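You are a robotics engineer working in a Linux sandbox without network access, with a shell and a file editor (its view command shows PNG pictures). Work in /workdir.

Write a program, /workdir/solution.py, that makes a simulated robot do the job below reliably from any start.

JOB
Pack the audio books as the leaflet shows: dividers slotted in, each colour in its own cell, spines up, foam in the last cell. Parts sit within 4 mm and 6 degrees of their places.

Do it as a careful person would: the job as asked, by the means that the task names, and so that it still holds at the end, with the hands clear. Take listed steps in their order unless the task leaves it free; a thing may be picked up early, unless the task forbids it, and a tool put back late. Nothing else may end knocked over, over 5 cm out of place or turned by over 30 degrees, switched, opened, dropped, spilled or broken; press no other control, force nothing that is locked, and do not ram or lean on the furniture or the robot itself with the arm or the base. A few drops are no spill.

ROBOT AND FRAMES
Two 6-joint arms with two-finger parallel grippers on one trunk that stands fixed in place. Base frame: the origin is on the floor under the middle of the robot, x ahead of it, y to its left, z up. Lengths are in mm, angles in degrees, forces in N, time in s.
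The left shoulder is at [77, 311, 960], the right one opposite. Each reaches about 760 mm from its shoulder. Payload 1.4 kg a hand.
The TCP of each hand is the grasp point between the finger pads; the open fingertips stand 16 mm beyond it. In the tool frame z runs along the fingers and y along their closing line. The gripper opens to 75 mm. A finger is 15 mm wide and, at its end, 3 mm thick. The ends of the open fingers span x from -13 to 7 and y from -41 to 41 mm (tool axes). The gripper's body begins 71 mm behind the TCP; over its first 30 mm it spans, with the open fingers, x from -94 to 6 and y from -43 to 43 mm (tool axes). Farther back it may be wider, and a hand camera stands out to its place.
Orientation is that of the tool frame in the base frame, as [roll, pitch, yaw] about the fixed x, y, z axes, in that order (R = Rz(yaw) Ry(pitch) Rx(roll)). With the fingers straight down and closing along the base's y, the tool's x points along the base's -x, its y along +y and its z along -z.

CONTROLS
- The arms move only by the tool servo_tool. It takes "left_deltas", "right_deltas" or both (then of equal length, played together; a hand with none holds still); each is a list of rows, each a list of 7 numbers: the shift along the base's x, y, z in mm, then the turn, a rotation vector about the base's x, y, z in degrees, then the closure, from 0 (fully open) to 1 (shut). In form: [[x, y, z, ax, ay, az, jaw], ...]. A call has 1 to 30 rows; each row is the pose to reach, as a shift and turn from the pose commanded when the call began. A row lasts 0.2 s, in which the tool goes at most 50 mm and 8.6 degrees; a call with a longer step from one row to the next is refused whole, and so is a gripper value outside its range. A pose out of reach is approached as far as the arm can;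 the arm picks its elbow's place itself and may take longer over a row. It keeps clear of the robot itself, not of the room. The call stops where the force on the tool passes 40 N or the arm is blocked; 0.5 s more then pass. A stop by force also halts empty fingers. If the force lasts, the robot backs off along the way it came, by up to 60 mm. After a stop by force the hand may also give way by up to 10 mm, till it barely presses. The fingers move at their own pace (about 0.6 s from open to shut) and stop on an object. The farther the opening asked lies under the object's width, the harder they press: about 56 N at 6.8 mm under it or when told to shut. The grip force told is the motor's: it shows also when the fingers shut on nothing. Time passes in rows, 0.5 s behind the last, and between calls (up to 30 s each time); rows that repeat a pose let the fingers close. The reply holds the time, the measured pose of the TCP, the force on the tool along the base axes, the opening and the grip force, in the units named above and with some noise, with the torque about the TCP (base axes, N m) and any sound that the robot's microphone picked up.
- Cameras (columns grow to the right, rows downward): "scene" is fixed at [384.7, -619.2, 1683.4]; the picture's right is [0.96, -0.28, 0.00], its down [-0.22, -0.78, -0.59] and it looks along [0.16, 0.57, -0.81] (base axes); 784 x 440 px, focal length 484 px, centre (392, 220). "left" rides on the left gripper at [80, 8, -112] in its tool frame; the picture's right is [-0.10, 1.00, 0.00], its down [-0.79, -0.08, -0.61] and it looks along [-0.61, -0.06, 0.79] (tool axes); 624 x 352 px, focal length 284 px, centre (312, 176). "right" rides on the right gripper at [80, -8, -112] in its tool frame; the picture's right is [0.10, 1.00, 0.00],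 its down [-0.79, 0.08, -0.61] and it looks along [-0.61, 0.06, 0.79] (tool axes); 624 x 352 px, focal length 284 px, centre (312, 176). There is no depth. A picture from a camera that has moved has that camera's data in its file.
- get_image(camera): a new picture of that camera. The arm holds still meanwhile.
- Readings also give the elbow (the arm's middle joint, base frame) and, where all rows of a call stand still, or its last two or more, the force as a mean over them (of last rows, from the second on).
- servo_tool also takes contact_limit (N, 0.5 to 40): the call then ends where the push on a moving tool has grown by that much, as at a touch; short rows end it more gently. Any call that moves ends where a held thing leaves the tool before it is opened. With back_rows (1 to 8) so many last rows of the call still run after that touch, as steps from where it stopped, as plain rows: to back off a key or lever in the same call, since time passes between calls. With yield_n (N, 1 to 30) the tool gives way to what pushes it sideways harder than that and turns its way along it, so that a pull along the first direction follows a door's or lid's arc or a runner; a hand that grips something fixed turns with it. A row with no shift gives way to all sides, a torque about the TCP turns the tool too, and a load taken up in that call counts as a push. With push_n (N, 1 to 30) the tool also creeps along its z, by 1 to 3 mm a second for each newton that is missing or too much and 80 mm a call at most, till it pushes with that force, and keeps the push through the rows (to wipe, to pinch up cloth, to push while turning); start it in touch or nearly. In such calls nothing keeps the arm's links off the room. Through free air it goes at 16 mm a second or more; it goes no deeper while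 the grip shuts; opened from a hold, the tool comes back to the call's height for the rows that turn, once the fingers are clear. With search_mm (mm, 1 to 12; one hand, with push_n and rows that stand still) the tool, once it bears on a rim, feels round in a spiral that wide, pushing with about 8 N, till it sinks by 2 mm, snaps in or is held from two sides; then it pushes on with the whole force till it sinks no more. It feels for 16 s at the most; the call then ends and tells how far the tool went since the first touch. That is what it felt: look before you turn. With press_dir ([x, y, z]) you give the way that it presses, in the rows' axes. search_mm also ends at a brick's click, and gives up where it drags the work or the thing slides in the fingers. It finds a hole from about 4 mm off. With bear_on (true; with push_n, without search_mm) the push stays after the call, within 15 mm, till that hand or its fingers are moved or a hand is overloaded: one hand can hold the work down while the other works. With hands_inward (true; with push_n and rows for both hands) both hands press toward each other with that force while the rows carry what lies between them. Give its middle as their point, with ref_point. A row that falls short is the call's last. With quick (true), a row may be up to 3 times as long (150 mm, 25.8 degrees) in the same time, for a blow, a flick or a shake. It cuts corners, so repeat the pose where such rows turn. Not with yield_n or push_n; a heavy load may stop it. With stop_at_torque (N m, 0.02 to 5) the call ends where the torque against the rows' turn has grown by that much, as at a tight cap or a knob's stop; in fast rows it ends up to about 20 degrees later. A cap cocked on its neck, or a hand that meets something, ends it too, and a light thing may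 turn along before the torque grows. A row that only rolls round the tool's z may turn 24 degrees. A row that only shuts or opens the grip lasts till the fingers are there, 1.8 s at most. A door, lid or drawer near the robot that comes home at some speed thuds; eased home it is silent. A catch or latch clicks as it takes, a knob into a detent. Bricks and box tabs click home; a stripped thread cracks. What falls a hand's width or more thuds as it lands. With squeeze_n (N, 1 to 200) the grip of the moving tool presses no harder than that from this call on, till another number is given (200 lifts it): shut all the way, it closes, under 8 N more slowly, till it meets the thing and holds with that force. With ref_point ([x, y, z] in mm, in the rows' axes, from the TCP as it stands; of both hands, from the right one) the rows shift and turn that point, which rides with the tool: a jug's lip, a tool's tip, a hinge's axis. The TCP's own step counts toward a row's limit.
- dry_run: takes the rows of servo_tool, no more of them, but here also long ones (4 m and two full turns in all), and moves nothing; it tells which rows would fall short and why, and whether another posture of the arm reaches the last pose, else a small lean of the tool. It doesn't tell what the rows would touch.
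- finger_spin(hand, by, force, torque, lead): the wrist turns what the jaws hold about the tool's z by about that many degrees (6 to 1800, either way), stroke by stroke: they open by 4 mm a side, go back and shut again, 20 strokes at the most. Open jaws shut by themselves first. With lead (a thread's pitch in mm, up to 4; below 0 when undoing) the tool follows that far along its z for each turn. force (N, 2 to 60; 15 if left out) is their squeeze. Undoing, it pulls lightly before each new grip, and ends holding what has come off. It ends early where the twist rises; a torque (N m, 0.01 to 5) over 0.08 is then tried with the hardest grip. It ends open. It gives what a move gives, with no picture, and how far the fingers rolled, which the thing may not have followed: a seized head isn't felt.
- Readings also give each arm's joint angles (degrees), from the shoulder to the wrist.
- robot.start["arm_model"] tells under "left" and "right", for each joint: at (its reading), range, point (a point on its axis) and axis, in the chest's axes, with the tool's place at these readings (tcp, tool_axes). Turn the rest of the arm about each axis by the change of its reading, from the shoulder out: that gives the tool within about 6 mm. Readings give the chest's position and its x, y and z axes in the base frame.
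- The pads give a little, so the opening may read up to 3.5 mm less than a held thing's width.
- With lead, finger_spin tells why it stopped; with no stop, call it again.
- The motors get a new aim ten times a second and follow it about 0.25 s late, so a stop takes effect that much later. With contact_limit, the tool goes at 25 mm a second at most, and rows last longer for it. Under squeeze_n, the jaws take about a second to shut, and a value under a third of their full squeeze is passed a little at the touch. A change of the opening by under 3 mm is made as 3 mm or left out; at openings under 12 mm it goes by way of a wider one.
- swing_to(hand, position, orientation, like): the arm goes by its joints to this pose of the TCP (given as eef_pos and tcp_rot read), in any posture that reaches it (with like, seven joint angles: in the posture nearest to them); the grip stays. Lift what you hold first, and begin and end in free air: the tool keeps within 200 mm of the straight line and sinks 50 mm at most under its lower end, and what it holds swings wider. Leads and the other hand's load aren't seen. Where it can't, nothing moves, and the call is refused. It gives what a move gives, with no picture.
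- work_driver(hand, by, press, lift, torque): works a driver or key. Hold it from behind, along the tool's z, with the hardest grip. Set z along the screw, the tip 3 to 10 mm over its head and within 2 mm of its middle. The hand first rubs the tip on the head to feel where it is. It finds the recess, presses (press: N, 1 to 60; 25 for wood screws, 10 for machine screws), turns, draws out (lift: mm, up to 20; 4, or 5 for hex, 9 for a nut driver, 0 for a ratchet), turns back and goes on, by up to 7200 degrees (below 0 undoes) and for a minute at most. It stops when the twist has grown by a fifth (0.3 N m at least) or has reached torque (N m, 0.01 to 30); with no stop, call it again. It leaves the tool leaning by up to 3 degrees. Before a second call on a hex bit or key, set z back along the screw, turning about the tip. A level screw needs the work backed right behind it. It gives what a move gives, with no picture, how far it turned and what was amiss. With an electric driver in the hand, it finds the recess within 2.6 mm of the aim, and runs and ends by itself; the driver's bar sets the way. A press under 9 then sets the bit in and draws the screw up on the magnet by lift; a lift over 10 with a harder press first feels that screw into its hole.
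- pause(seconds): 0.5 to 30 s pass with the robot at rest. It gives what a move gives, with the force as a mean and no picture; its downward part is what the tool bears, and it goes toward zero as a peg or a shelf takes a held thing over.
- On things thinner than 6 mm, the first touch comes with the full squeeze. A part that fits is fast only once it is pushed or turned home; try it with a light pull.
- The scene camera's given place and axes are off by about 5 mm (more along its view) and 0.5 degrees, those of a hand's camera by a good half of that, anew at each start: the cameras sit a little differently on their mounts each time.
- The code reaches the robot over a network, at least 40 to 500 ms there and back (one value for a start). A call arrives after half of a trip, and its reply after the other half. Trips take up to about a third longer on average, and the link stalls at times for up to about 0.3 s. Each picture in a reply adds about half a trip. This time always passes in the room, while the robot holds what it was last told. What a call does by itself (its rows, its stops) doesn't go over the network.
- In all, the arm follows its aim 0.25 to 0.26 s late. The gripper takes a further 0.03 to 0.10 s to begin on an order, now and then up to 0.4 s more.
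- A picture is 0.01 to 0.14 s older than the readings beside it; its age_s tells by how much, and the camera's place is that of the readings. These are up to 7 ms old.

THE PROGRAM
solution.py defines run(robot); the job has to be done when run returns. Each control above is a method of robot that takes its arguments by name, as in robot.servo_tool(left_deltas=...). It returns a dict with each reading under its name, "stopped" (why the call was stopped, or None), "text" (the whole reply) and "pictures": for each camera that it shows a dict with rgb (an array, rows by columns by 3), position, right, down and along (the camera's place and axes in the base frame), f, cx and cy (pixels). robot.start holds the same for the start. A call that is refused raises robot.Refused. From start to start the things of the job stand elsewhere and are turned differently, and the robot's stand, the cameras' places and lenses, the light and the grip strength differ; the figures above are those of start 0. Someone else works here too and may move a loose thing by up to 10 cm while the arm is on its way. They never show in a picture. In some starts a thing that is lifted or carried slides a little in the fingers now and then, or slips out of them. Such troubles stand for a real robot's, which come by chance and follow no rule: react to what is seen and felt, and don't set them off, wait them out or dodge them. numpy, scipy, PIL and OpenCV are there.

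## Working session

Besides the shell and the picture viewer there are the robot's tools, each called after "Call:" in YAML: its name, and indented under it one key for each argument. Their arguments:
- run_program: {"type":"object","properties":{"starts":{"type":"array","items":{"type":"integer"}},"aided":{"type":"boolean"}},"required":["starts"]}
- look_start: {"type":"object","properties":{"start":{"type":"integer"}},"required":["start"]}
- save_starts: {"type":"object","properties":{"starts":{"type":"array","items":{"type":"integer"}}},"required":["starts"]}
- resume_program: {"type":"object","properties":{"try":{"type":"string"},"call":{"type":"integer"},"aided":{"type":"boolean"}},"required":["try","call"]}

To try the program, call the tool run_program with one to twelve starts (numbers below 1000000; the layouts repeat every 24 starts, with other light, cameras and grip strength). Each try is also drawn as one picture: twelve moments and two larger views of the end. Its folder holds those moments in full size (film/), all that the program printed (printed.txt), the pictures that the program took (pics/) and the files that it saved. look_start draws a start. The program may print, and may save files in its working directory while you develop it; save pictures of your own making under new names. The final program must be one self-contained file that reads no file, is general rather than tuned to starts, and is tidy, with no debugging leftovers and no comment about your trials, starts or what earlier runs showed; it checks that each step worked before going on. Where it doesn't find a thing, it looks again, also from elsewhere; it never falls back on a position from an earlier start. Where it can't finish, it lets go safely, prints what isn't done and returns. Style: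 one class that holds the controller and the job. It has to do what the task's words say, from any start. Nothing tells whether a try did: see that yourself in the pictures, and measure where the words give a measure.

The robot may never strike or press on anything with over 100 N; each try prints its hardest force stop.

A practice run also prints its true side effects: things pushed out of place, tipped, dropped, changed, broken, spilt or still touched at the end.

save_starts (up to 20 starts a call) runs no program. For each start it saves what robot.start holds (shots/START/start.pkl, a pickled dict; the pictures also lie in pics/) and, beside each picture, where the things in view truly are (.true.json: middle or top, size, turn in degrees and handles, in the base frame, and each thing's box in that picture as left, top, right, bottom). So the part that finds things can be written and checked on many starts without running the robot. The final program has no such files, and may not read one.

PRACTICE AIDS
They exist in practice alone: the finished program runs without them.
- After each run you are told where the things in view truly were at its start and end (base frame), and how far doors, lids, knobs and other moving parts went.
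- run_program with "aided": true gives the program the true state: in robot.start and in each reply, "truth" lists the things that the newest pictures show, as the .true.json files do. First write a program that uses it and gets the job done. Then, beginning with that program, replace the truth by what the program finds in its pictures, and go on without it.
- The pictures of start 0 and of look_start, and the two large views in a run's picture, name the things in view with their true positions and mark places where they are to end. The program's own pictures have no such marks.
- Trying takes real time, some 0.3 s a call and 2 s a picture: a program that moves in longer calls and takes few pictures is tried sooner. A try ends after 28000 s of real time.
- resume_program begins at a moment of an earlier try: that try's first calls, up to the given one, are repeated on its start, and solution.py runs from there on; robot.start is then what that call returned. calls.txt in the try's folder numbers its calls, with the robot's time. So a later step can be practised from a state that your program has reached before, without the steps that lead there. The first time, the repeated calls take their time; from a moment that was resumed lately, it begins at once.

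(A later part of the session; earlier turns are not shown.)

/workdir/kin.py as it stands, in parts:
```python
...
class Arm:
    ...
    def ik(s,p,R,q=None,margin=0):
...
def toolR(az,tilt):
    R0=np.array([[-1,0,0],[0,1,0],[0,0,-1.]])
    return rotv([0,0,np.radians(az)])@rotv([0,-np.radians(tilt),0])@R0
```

View /workdir/v/a.png

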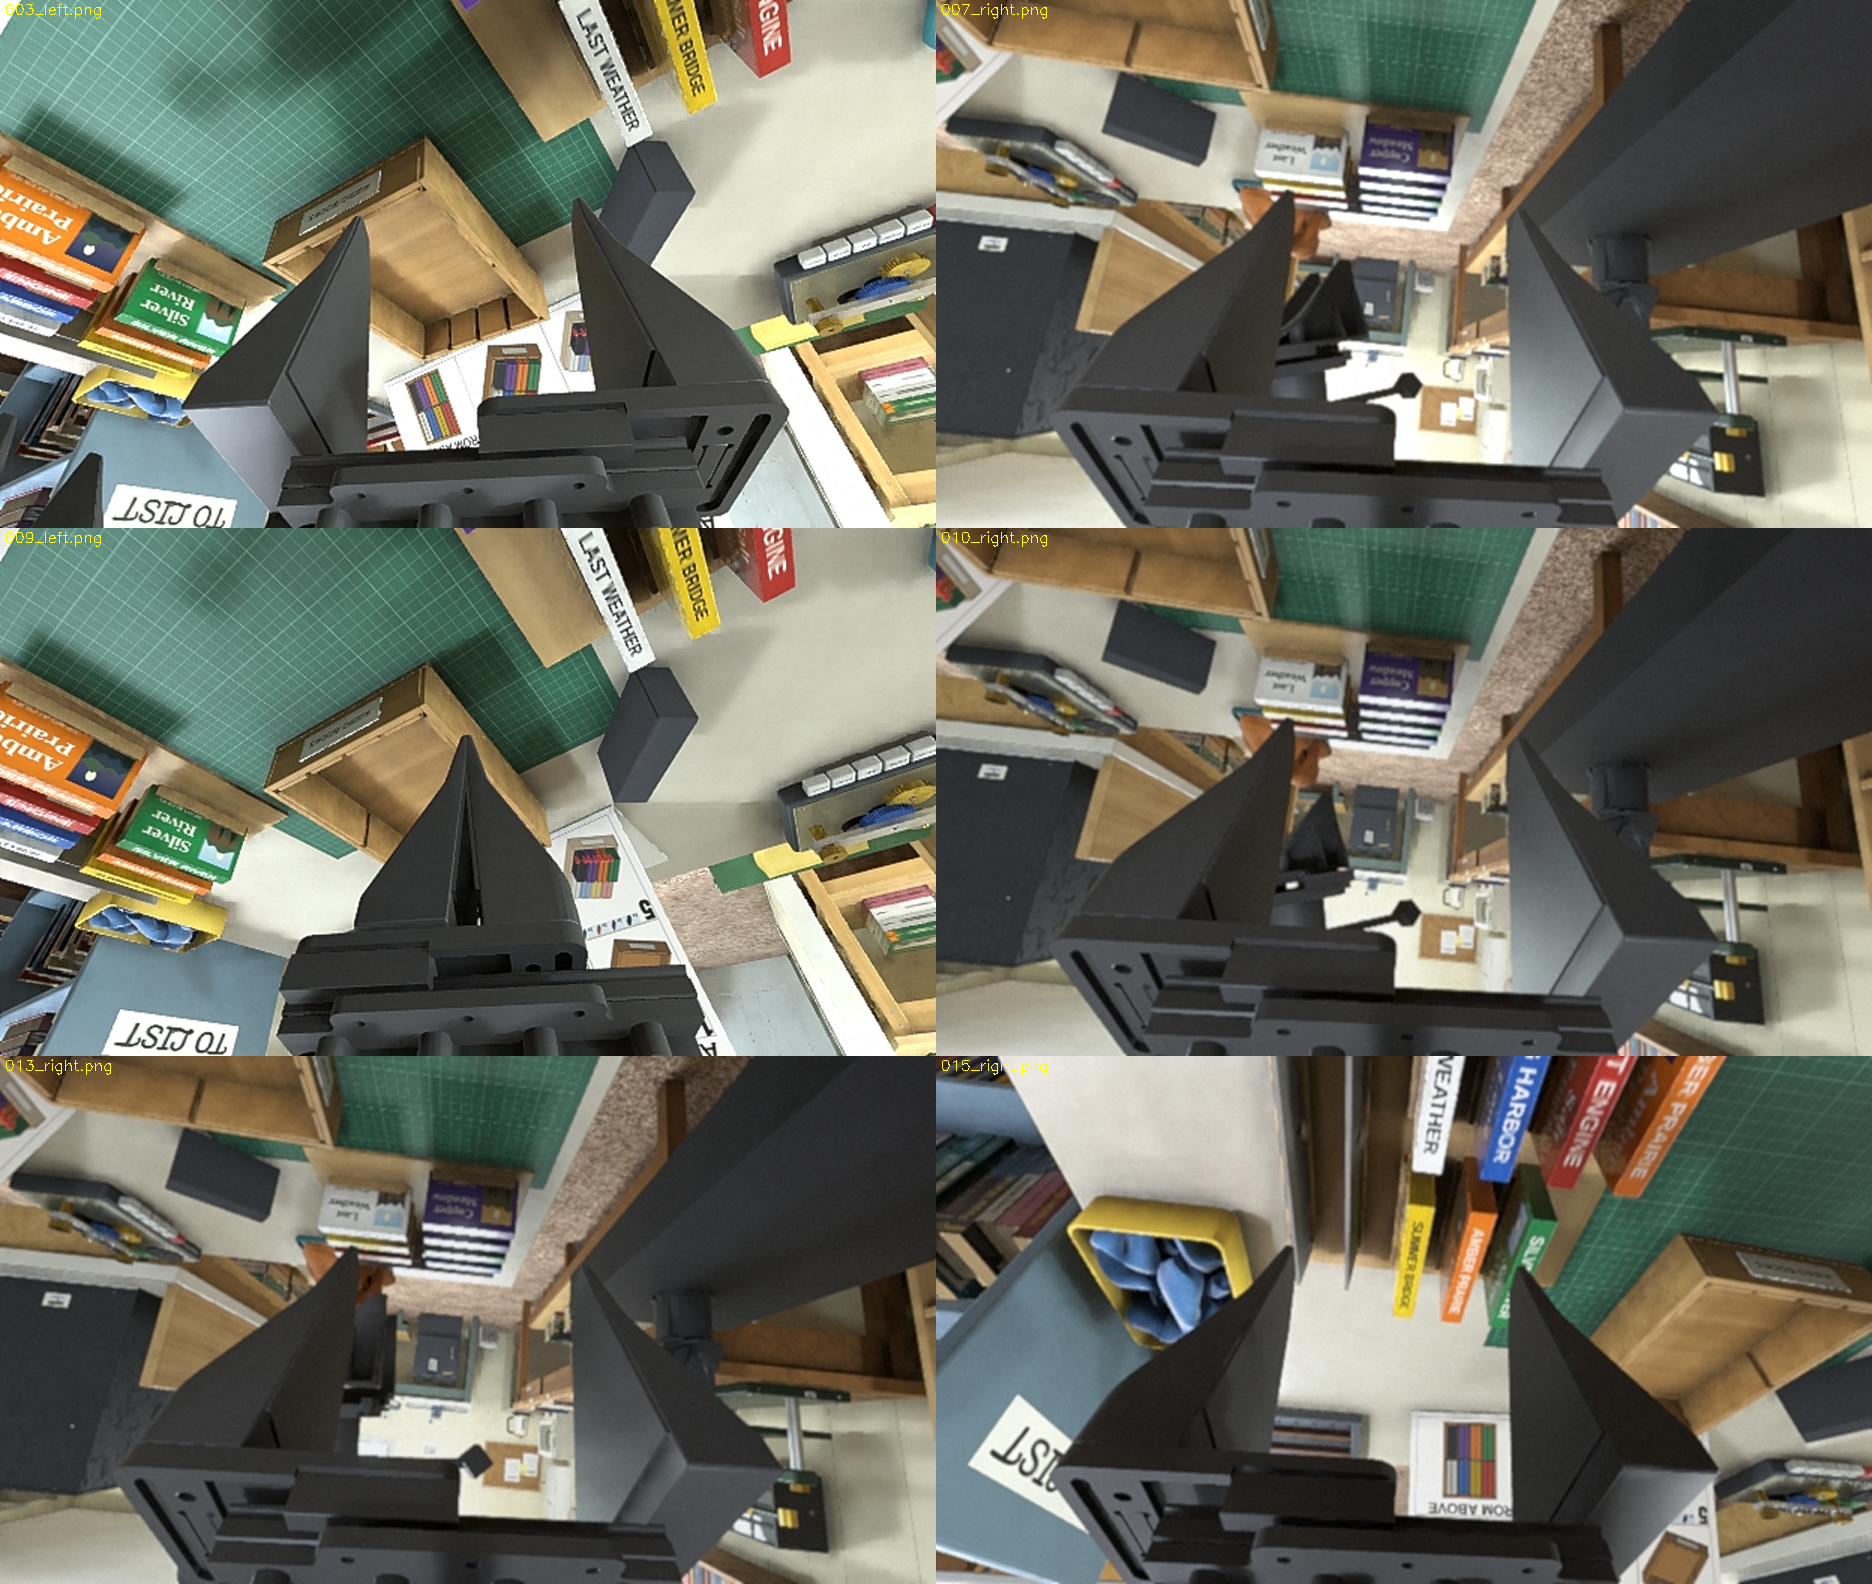

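View /workdir/v/b.png

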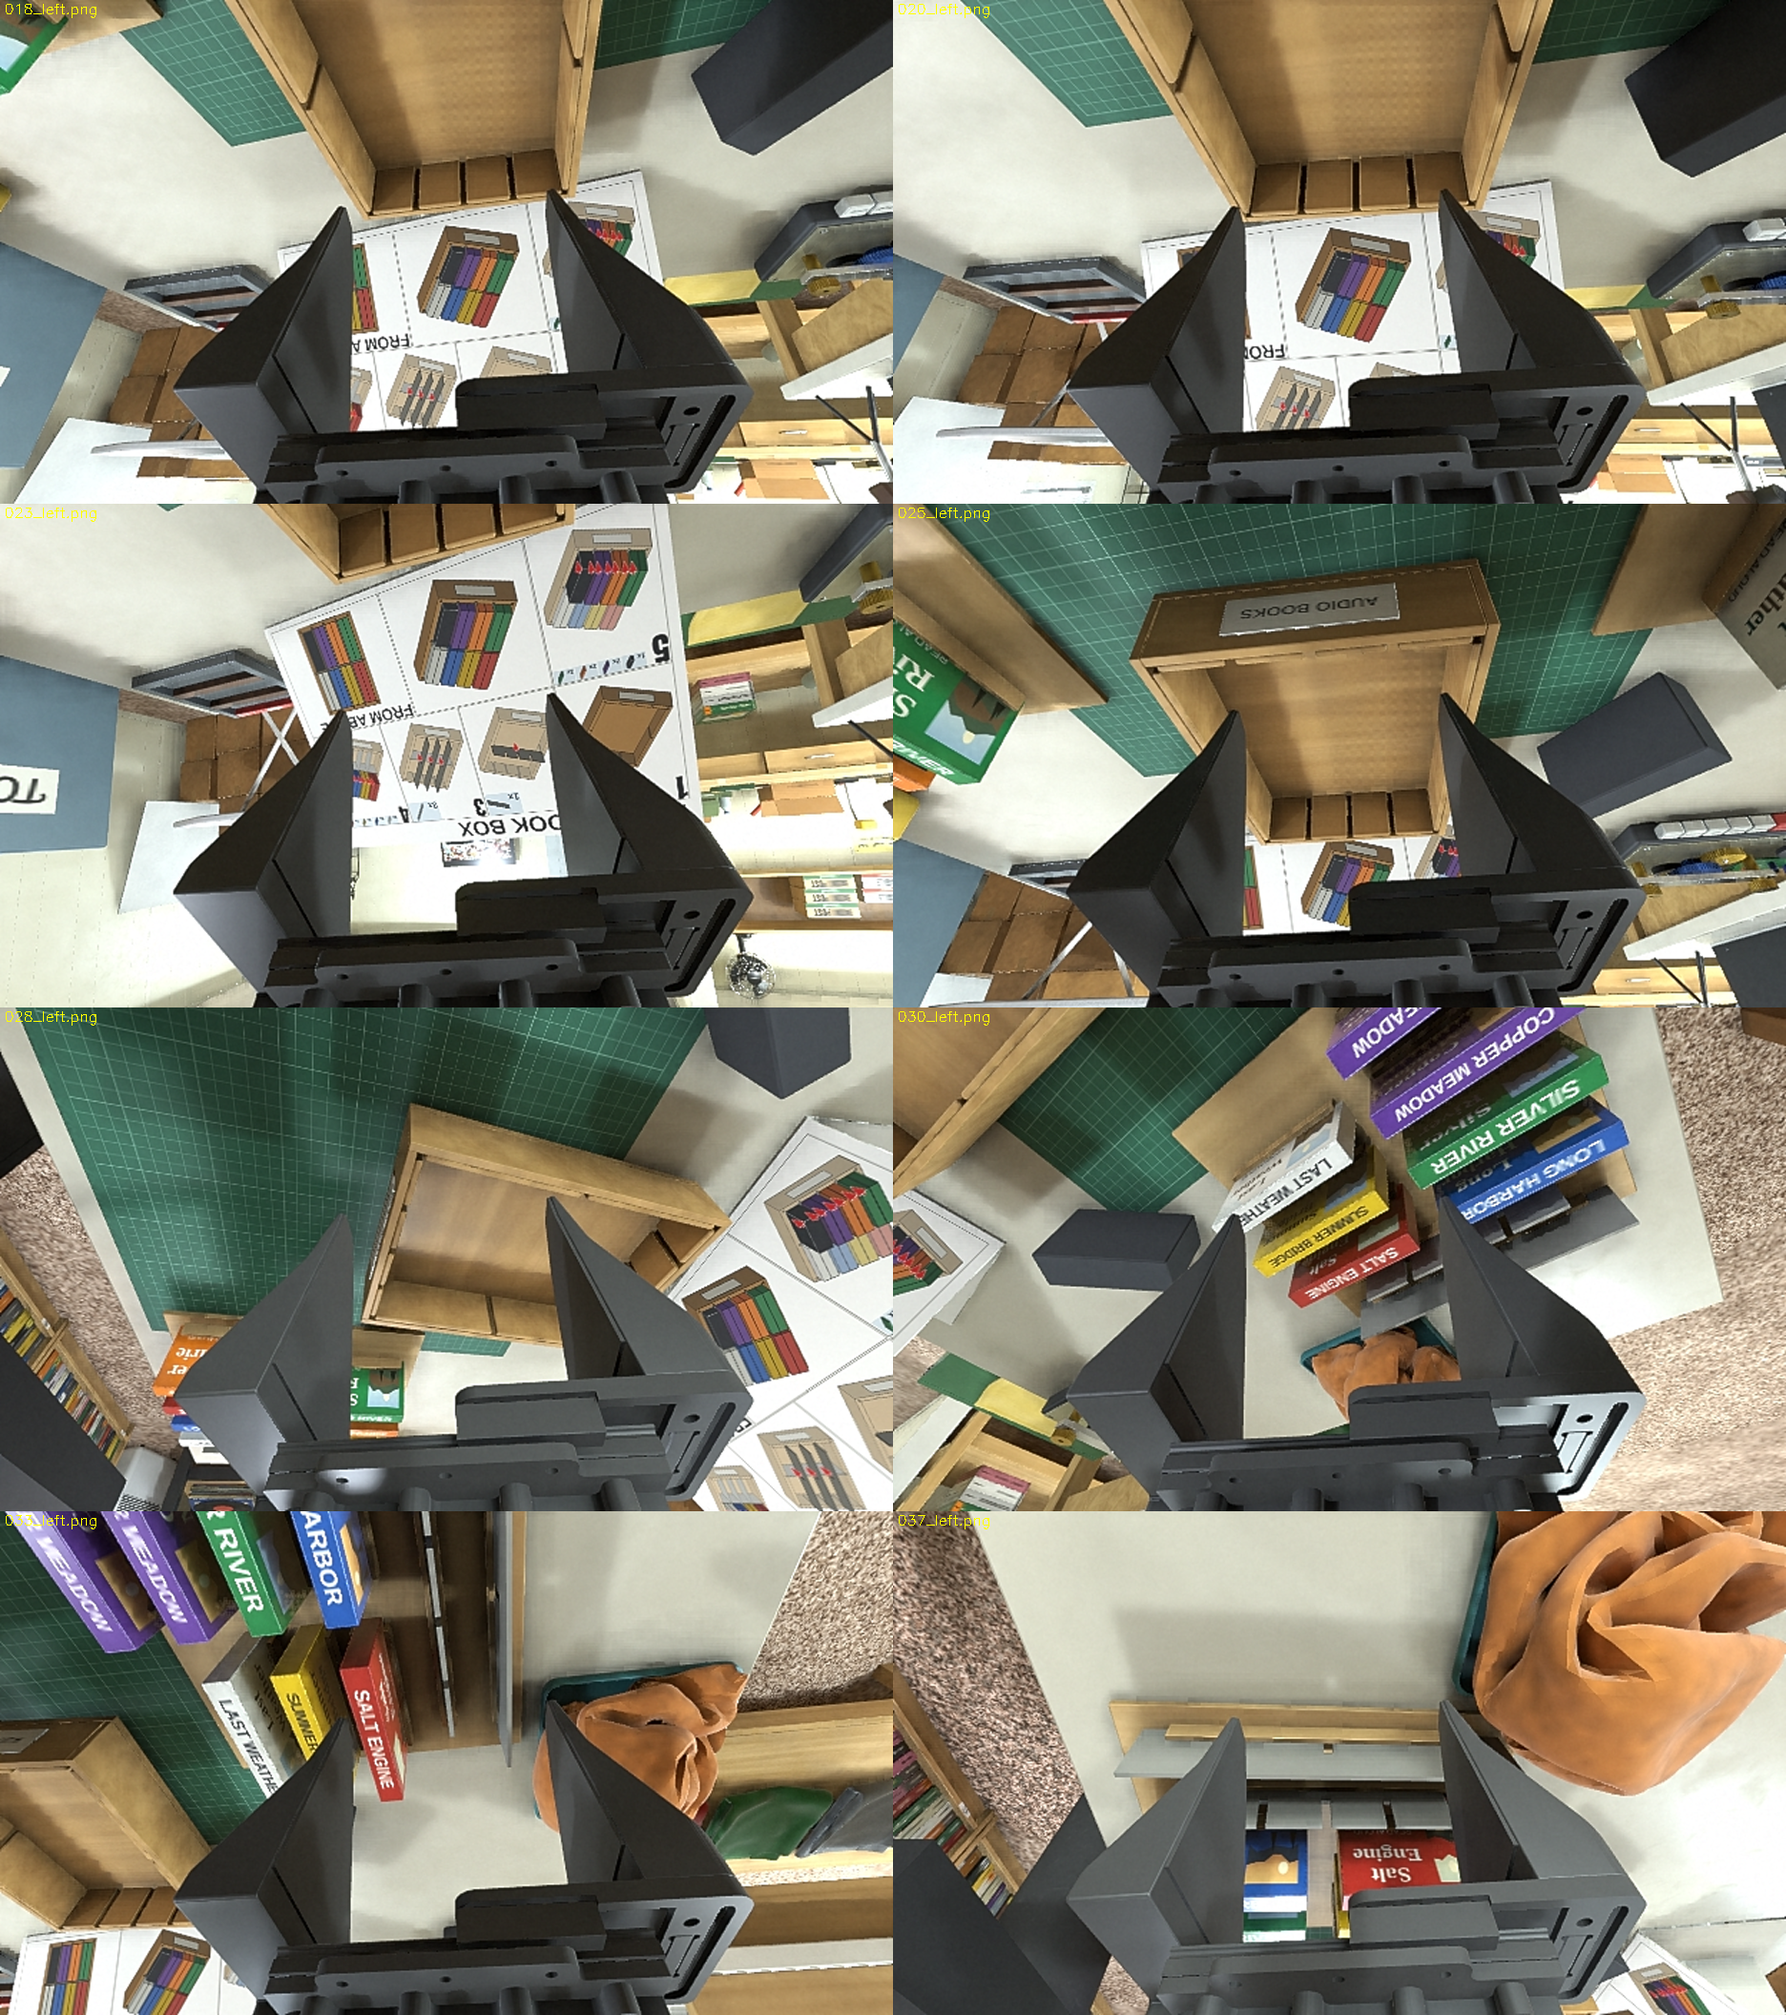

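```bash
cd /workdir; cat > crop.py <<'EOF'
import sys,cv2,numpy as np
# crop.py out scale file x0 y0 x1 y1 [file x0 ...]
out=sys.argv[1];sc=float(sys.argv[2]);a=sys.argv[3:];ims=[]
for i in range(0,len(a),5):
    im=cv2.imread(a[i]);x0,y0,x1,y1=map(int,a[i+1:i+5])
    ims.append(cv2.resize(im[y0:y1,x0:x1],None,fx=sc,fy=sc,interpolation=cv2.INTER_CUBIC))
w=max(i.shape[1] for i in ims)
cv2.imwrite(out,np.vstack([np.pad(i,((0,4),(0,w-i.shape[1]),(0,0))) for i in ims]))
EOF
P=runs/004_start12/pics; python3 crop.py v/a.png 5 $P/020_left.png 170 0 470 170 $P/025_left.png 150 30 450 150; python3 crop.py v/b.png 5 $P/037_left.png 140 120 440 240 $P/039_right.png 160 90 510 190
```

```text
(no output)
```

View /workdir/v/a.png

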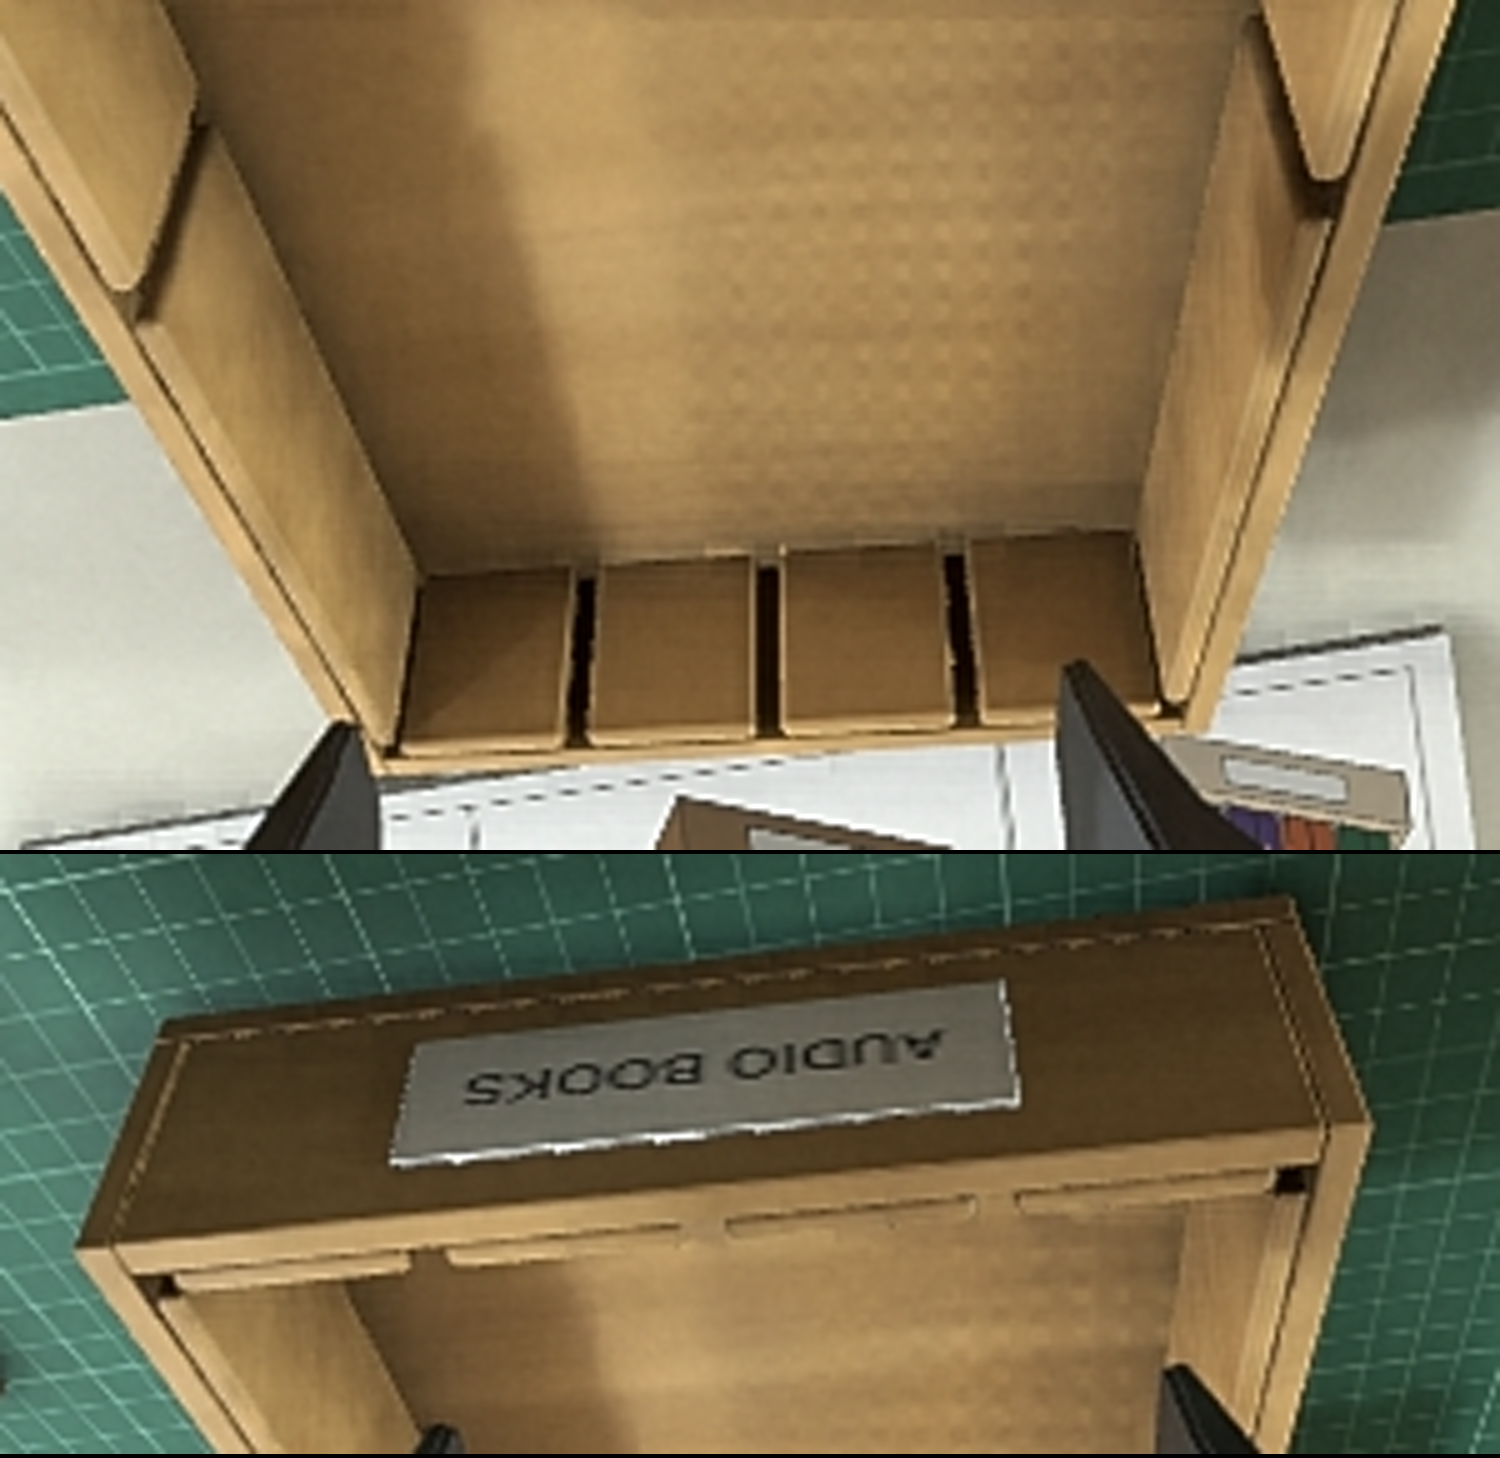

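View /workdir/v/b.png

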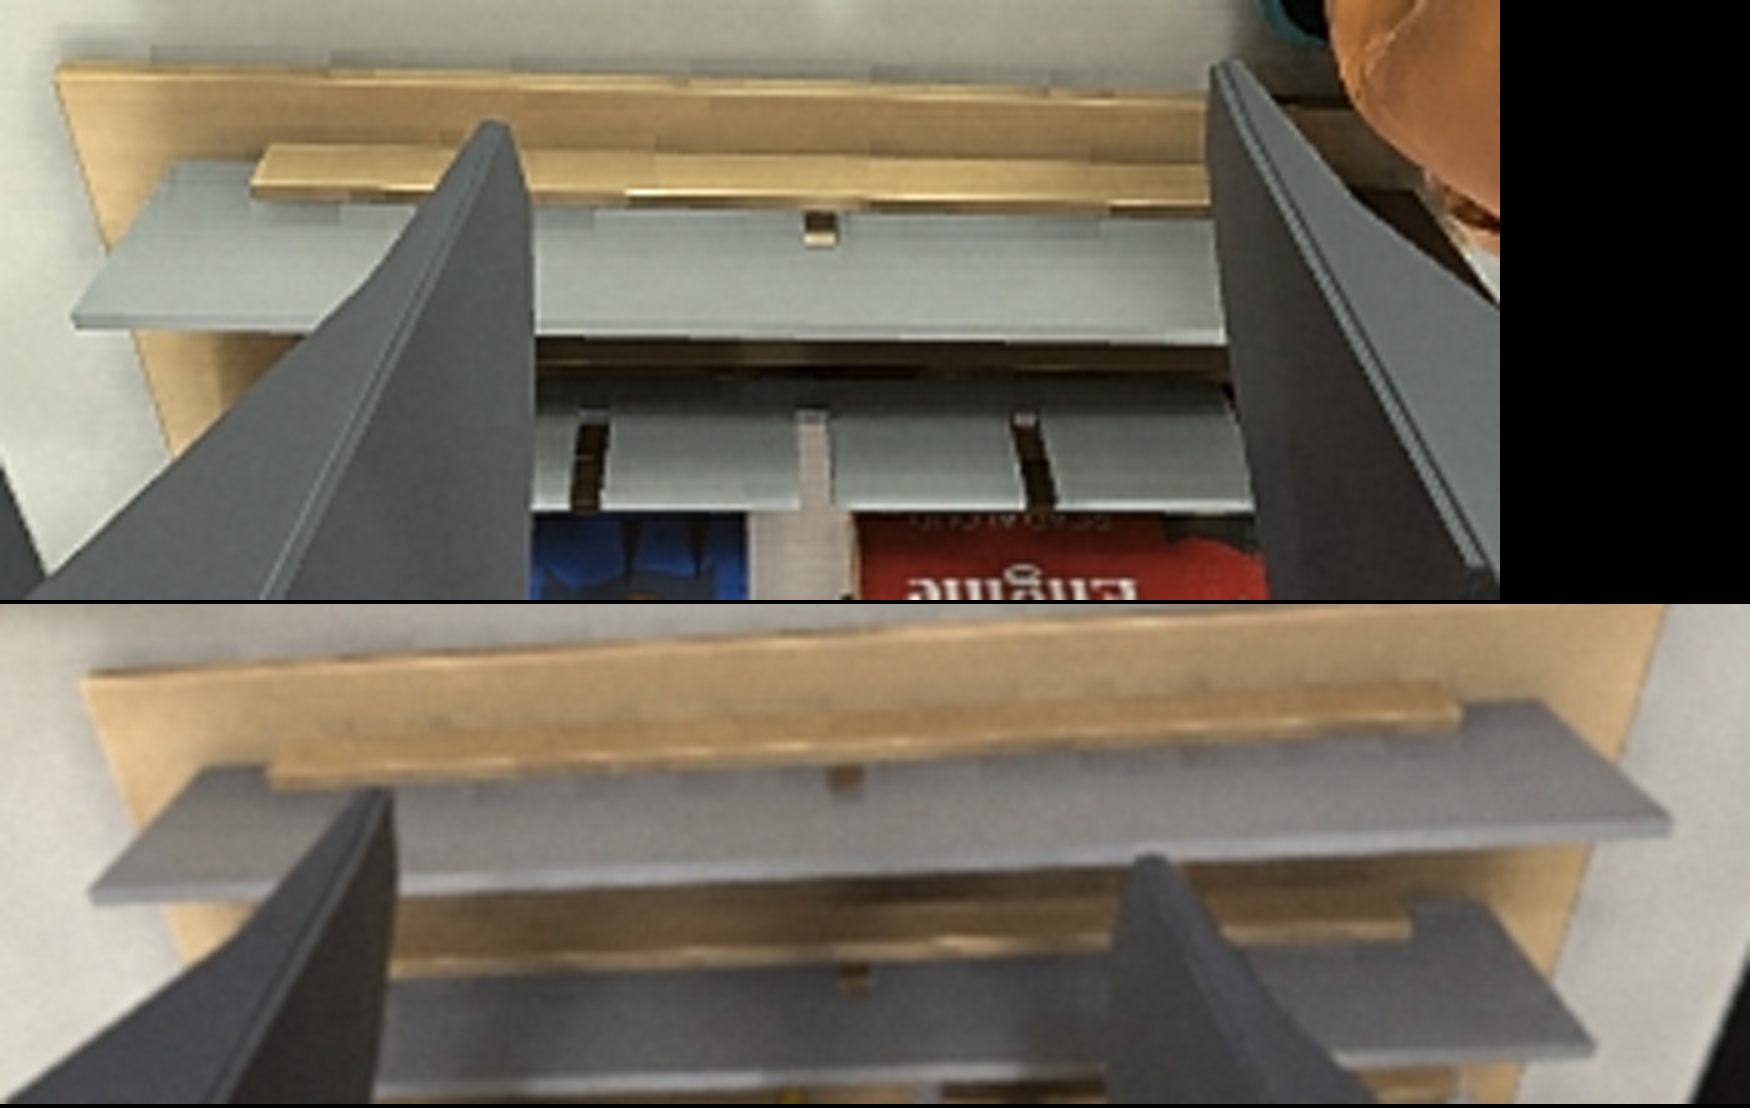

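```bash
cd /workdir; cat > geo0.py <<'EOF'
import numpy as np, cv2, pickle
from scipy.optimize import least_squares
from scipy.spatial.transform import Rotation as Rot
np.set_printoptions(precision=2,suppress=True,linewidth=200)
log=pickle.load(open('runs/004_start12/log.pkl','rb'))
def cam(i):
    c,r,_=log[i];p=r['pictures'][c]
    R=np.array([p['right'],p['down'],p['along']]).T
    u,_,vt=np.linalg.svd(R)
    return p,u@vt,np.array(p['position'])
def proj(R,t,X,f=284,cx=312,cy=176):
    Y=(X-t)@R; return np.c_[f*Y[:,0]/Y[:,2]+cx,f*Y[:,1]/Y[:,2]+cy]
Rb=Rot.from_euler('z',-4,degrees=True).as_matrix();tb=np.array([582,74,740.])
# picture 025 (index 12): hand-picked corners
def A(x,y): return (150+x/5,30+(y-854)/5)
pts=[((-124.5,-90.5,0),A(163,1022)),((-124.5,90.5,0),A(1293,897)),((-124.5,90.5,57),A(1372,1122)),((-124.5,-90.5,57),A(75,1247))]
for i,(c,r,_) in enumerate(log): print(i,c,r['pictures'][c]['position'])
p,R,t=cam(12)
X=np.array([a for a,b in pts]);U=np.array([b for a,b in pts])
print(proj(R,t,X@Rb.T+tb),U)
im=p['rgb'][...,::-1]
cv2.imwrite('v/a.png',cv2.resize(im[180:250,230:400],None,fx=8,fy=8,interpolation=cv2.INTER_CUBIC))
EOF
python3 geo0.py
```

```text
0 left [ 315.4  307.2 1048.8]
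1 right [ 348.6 -222.4 1028.5]
2 scene [ -36.6  749.6 1424.1]
3 right [ 338.4 -194.1 1033.5]
4 left [ 317.1  307.5 1048.3]
5 right [ 338.3 -194.1 1033.5]
6 right [ 338.3 -194.1 1033.4]
7 right [ 251.2 -258.9 1043.6]
8 left [433.8 126.3 984.2]
9 left [450.1 110.5 946.1]
10 scene [ -36.6  749.6 1424.1]
11 left [465.7 146.8 990. ]
12 left [341.7 122.1 950.4]
13 left [ 451.5  290.8 1014.2]
14 left [ 345.9  238.6 1036.6]
15 left [ 312.9  450.6 1020.6]
16 left [390.1 623.4 964.4]
17 right [ 394.5 -438.9  974.9]
18 scene [ -36.6  749.6 1424.1]
[[170.76  71.75]
 [397.35  44.32]
 [416.24  89.55]
 [148.25 118.98]] [[182.6  63.6]
 [408.6  38.6]
 [424.4  83.6]
 [165.  108.6]]
```

View /workdir/v/a.png

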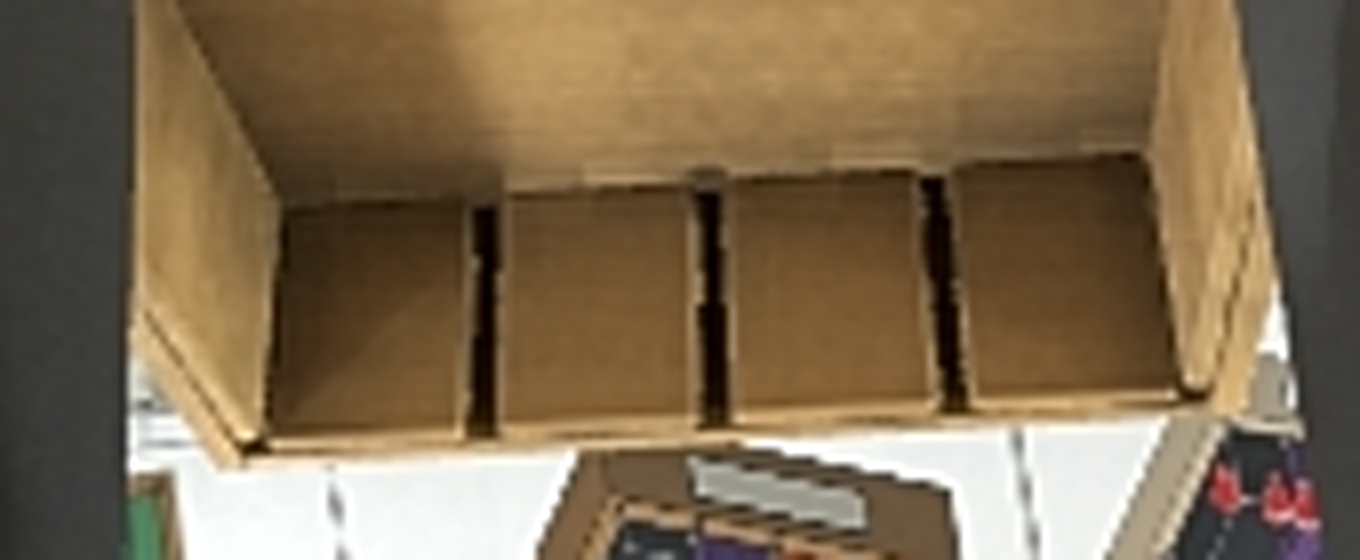

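```bash
cd /workdir; cat > exlib.py <<'EOF'
class Ex:
    def __init__(s,robot):
        s.robot=robot;s.r=robot.start;s.log=[];s.moves=[]
        s.cmd={a:s.pose(a) for a in ['left','right']}
        s.arm={a:Arm(robot.start,a) for a in ['left','right']}
        s.jaw={'left':0,'right':0}
    def pose(s,side):
        r=s.r; return np.array(r[side+'_eef_pos']),Rot.from_euler('xyz',r[side+'_tcp_rot'],degrees=True).as_matrix()
    def go(s,side,p,R,jaw=None,hold=0,step=35,**kw):
        if jaw is not None: s.jaw[side]=jaw
        p0,R0=s.cmd[side]; d=np.array(p)-p0; w=np.degrees(Rot.from_matrix(R@R0.T).as_rotvec())
        n=int(max(np.linalg.norm(d)/step,np.linalg.norm(w)/7))+1
        rows=[[*(d*min(i+1,n)/n),*(w*min(i+1,n)/n),s.jaw[side]] for i in range(n+hold)]
        r=s.robot.servo_tool(**{side+'_deltas':rows},**kw); s.r=r; s.cmd[side]=(np.array(p,float),R)
        s.moves.append((side,np.array(p,float),R,{k:v for k,v in r.items()}))
        if r['stopped']: print('STOP',r['text'])
        return r
    def pic(s,cam):
        r=s.robot.get_image(camera=cam); s.log.append((cam,r,s.r)); return r
    def save(s):
        pickle.dump(dict(log=s.log,moves=s.moves,start=s.robot.start),open('log.pkl','wb'))
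EOF
cat > ex2.py <<'EOF'
def run(robot):
    e=Ex(robot);rng=np.random.default_rng(1)
    box=[t for t in robot.start['truth'] if t['name']=='cassette box'][0]['centre']
    divs=sorted([t['centre'] for t in robot.start['truth'] if 'divider' in t['name']],key=lambda c:c[1])
    rx=divs[0][0]; dy=0 if divs[0][1] in(-372,-332) else 50
    for a,sg in (('left',1),('right',-1)): e.go(a,[260,460*sg,1000],toolR(0,0))
    e.pic('scene')
    for a,sg in (('left',1),('right',-1)):
        arm=e.arm[a];n=0;poses=[]
        while len(poses)<26:
            tgt=np.array([box[0],box[1],780.]) if len(poses)<16 else np.array([rx,(300 if sg>0 else -240)+dy,780.])
            az=-sg*rng.uniform(-25,85) if len(poses)<16 else -sg*rng.uniform(-40,60);tilt=rng.uniform(-5,28);z=rng.uniform(860,980)
            R=toolR(az,tilt);camoff=R@np.array([80,0,-112.]);d=R@np.array([-0.45,0,0.89])
            k=(z+camoff[2]-780)/-d[2];p=tgt-d*k-camoff+np.r_[rng.normal(0,20,2),0]
            q,err=arm.ik(p,R,margin=3)
            if err<0.5 and q[2]>35 and p[0]>230 and p[1]*sg>-60: poses.append((p,R))
        for p,R in poses:
            e.go(a,p,R,hold=1);e.pic(a)
        p=np.array([440,60.*sg,900]);R=toolR(0,20)
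        e.go(a,p,R);e.pic(a)
        for ax in range(3):
            for k in [1,2,3,4,5,6,7,8,7,6,5,4,3,2,1,0,-1,-2,-3,-4,-5,-6,0]:
                pp=p.copy();pp[ax]+=k;e.go(a,pp,R)
                if k in(8,-6) : e.pic(a)
        for i in range(4): e.go(a,p,R,hold=8)
        for j in (0.3,0.55,0.75,0.95,1): e.go(a,p,R,jaw=j);e.pic(a)
        e.go(a,[260,460*sg,1000],toolR(0,0),jaw=0)
    e.save()
EOF
cat kin.py exlib.py ex2.py > solution.py
```

```text
(no output)
```

Call:
run_program:
  starts: [12,8]
  aided: true

```text
start 12: the program ran to its end; ended at 298 s after 291 calls; force stops 0; side effects: none; picture: runs/005_start12/film.png
truly, at the start (base frame, mm): cassette box middle [582.0, 74.0, 768.0], turned -94.0 degrees; comb divider middle [395.0, 442.0, 770.0], turned 0.0 degrees; cross divider middle [395.0, 482.0, 770.0], turned 0.0 degrees; cross divider middle [395.0, -282.0, 770.0], turned 0.0 degrees; cross divider middle [395.0, -322.0, 770.0], turned 0.0 degrees; boxed cassette middle [329.0, -155.0, 781.0], turned -90.0 degrees; boxed cassette middle [461.0, 395.0, 781.0], turned -90.0 degrees; boxed cassette middle [461.0, -235.0, 781.0], turned -90.0 degrees; boxed cassette middle [461.0, 355.0, 781.0], turned -90.0 degrees; boxed cassette middle [329.0, -195.0, 781.0], turned -90.0 degrees; boxed cassette middle [329.0, 395.0, 781.0], turned -90.0 degrees; boxed cassette middle [329.0, -235.0, 781.0], turned -90.0 degrees; boxed cassette middle [461.0, 315.0, 781.0], turned -90.0 degrees; boxed cassette middle [329.0, 355.0, 781.0], turned -90.0 degrees; boxed cassette middle [461.0, -155.0, 781.0], turned -90.0 degrees; boxed cassette middle [329.0, -115.0, 781.0], turned -90.0 degrees
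truly, at the end (base frame, mm): cassette box middle [582.0, 74.0, 768.0], turned -94.0 degrees; comb divider middle [395.0, 442.0, 770.0], turned 0.0 degrees; cross divider middle [395.0, 482.0, 770.0], turned 0.0 degrees; cross divider middle [395.0, -282.0, 770.0], turned 0.0 degrees; cross divider middle [395.0, -322.0, 770.0], turned 0.0 degrees; boxed cassette middle [329.0, -155.0, 781.0], turned -90.0 degrees; boxed cassette middle [461.0, 395.0, 781.0], turned -90.0 degrees; boxed cassette middle [461.0, -235.0, 781.0], turned -90.0 degrees; boxed cassette middle [461.0, 355.0, 781.0], turned -90.0 degrees; boxed cassette middle [329.0, -195.0, 781.0], turned -90.0 degrees; boxed cassette middle [329.0, 395.0, 781.0], turned -90.0 degrees; boxed cassette middle [329.0, -235.0, 781.0], turned -90.0 degrees; boxed cassette middle [461.0, 315.0, 781.0], turned -90.0 degrees; boxed cassette middle [329.0, 355.0, 781.0], turned -90.0 degrees; boxed cassette middle [461.0, -155.0, 781.0], turned -90.0 degrees; boxed cassette middle [329.0, -115.0, 781.0], turned -90.0 degrees

start 8: the program ran to its end; ended at 339 s after 291 calls; force stops 0; side effects: none; picture: runs/005_start8/film.png
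truly, at the start (base frame, mm): cassette box middle [589.0, 17.0, 768.0], turned -97.0 degrees; comb divider middle [395.0, 392.0, 770.0], turned 0.0 degrees; cross divider middle [395.0, 432.0, 770.0], turned 0.0 degrees; cross divider middle [395.0, -332.0, 770.0], turned 0.0 degrees; cross divider middle [395.0, -372.0, 770.0], turned 0.0 degrees; boxed cassette middle [329.0, -205.0, 781.0], turned -90.0 degrees; boxed cassette middle [461.0, 345.0, 781.0], turned -90.0 degrees; boxed cassette middle [461.0, -285.0, 781.0], turned -90.0 degrees; boxed cassette middle [461.0, 305.0, 781.0], turned -90.0 degrees; boxed cassette middle [329.0, -245.0, 781.0], turned -90.0 degrees; boxed cassette middle [329.0, 345.0, 781.0], turned -90.0 degrees; boxed cassette middle [329.0, -285.0, 781.0], turned -90.0 degrees; boxed cassette middle [461.0, 265.0, 781.0], turned -90.0 degrees; boxed cassette middle [329.0, 305.0, 781.0], turned -90.0 degrees; boxed cassette middle [461.0, -205.0, 781.0], turned -90.0 degrees; boxed cassette middle [329.0, -165.0, 781.0], turned -90.0 degrees
truly, at the end (base frame, mm): cassette box middle [589.0, 17.0, 768.0], turned -97.0 degrees; comb divider middle [395.0, 392.0, 770.0], turned 0.0 degrees; cross divider middle [395.0, 432.0, 770.0], turned 0.0 degrees; cross divider middle [395.0, -332.0, 770.0], turned 0.0 degrees; cross divider middle [395.0, -372.0, 770.0], turned 0.0 degrees; boxed cassette middle [329.0, -205.0, 781.0], turned -90.0 degrees; boxed cassette middle [461.0, -285.0, 781.0], turned -90.0 degrees; boxed cassette middle [461.0, 305.0, 781.0], turned -90.0 degrees; boxed cassette middle [329.0, -245.0, 781.0], turned -90.0 degrees; boxed cassette middle [329.0, 345.0, 781.0], turned -90.0 degrees; boxed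 cassette middle [329.0, -285.0, 781.0], turned -90.0 degrees; boxed cassette middle [461.0, 265.0, 781.0], turned -90.0 degrees; boxed cassette middle [329.0, 305.0, 781.0], turned -90.0 degrees; boxed cassette middle [461.0, -205.0, 781.0], turned -90.0 degrees; boxed cassette middle [329.0, -165.0, 781.0], turned -90.0 degrees; boxed cassette middle [461.0, -245.0, 781.0], turned -90.0 degrees
```

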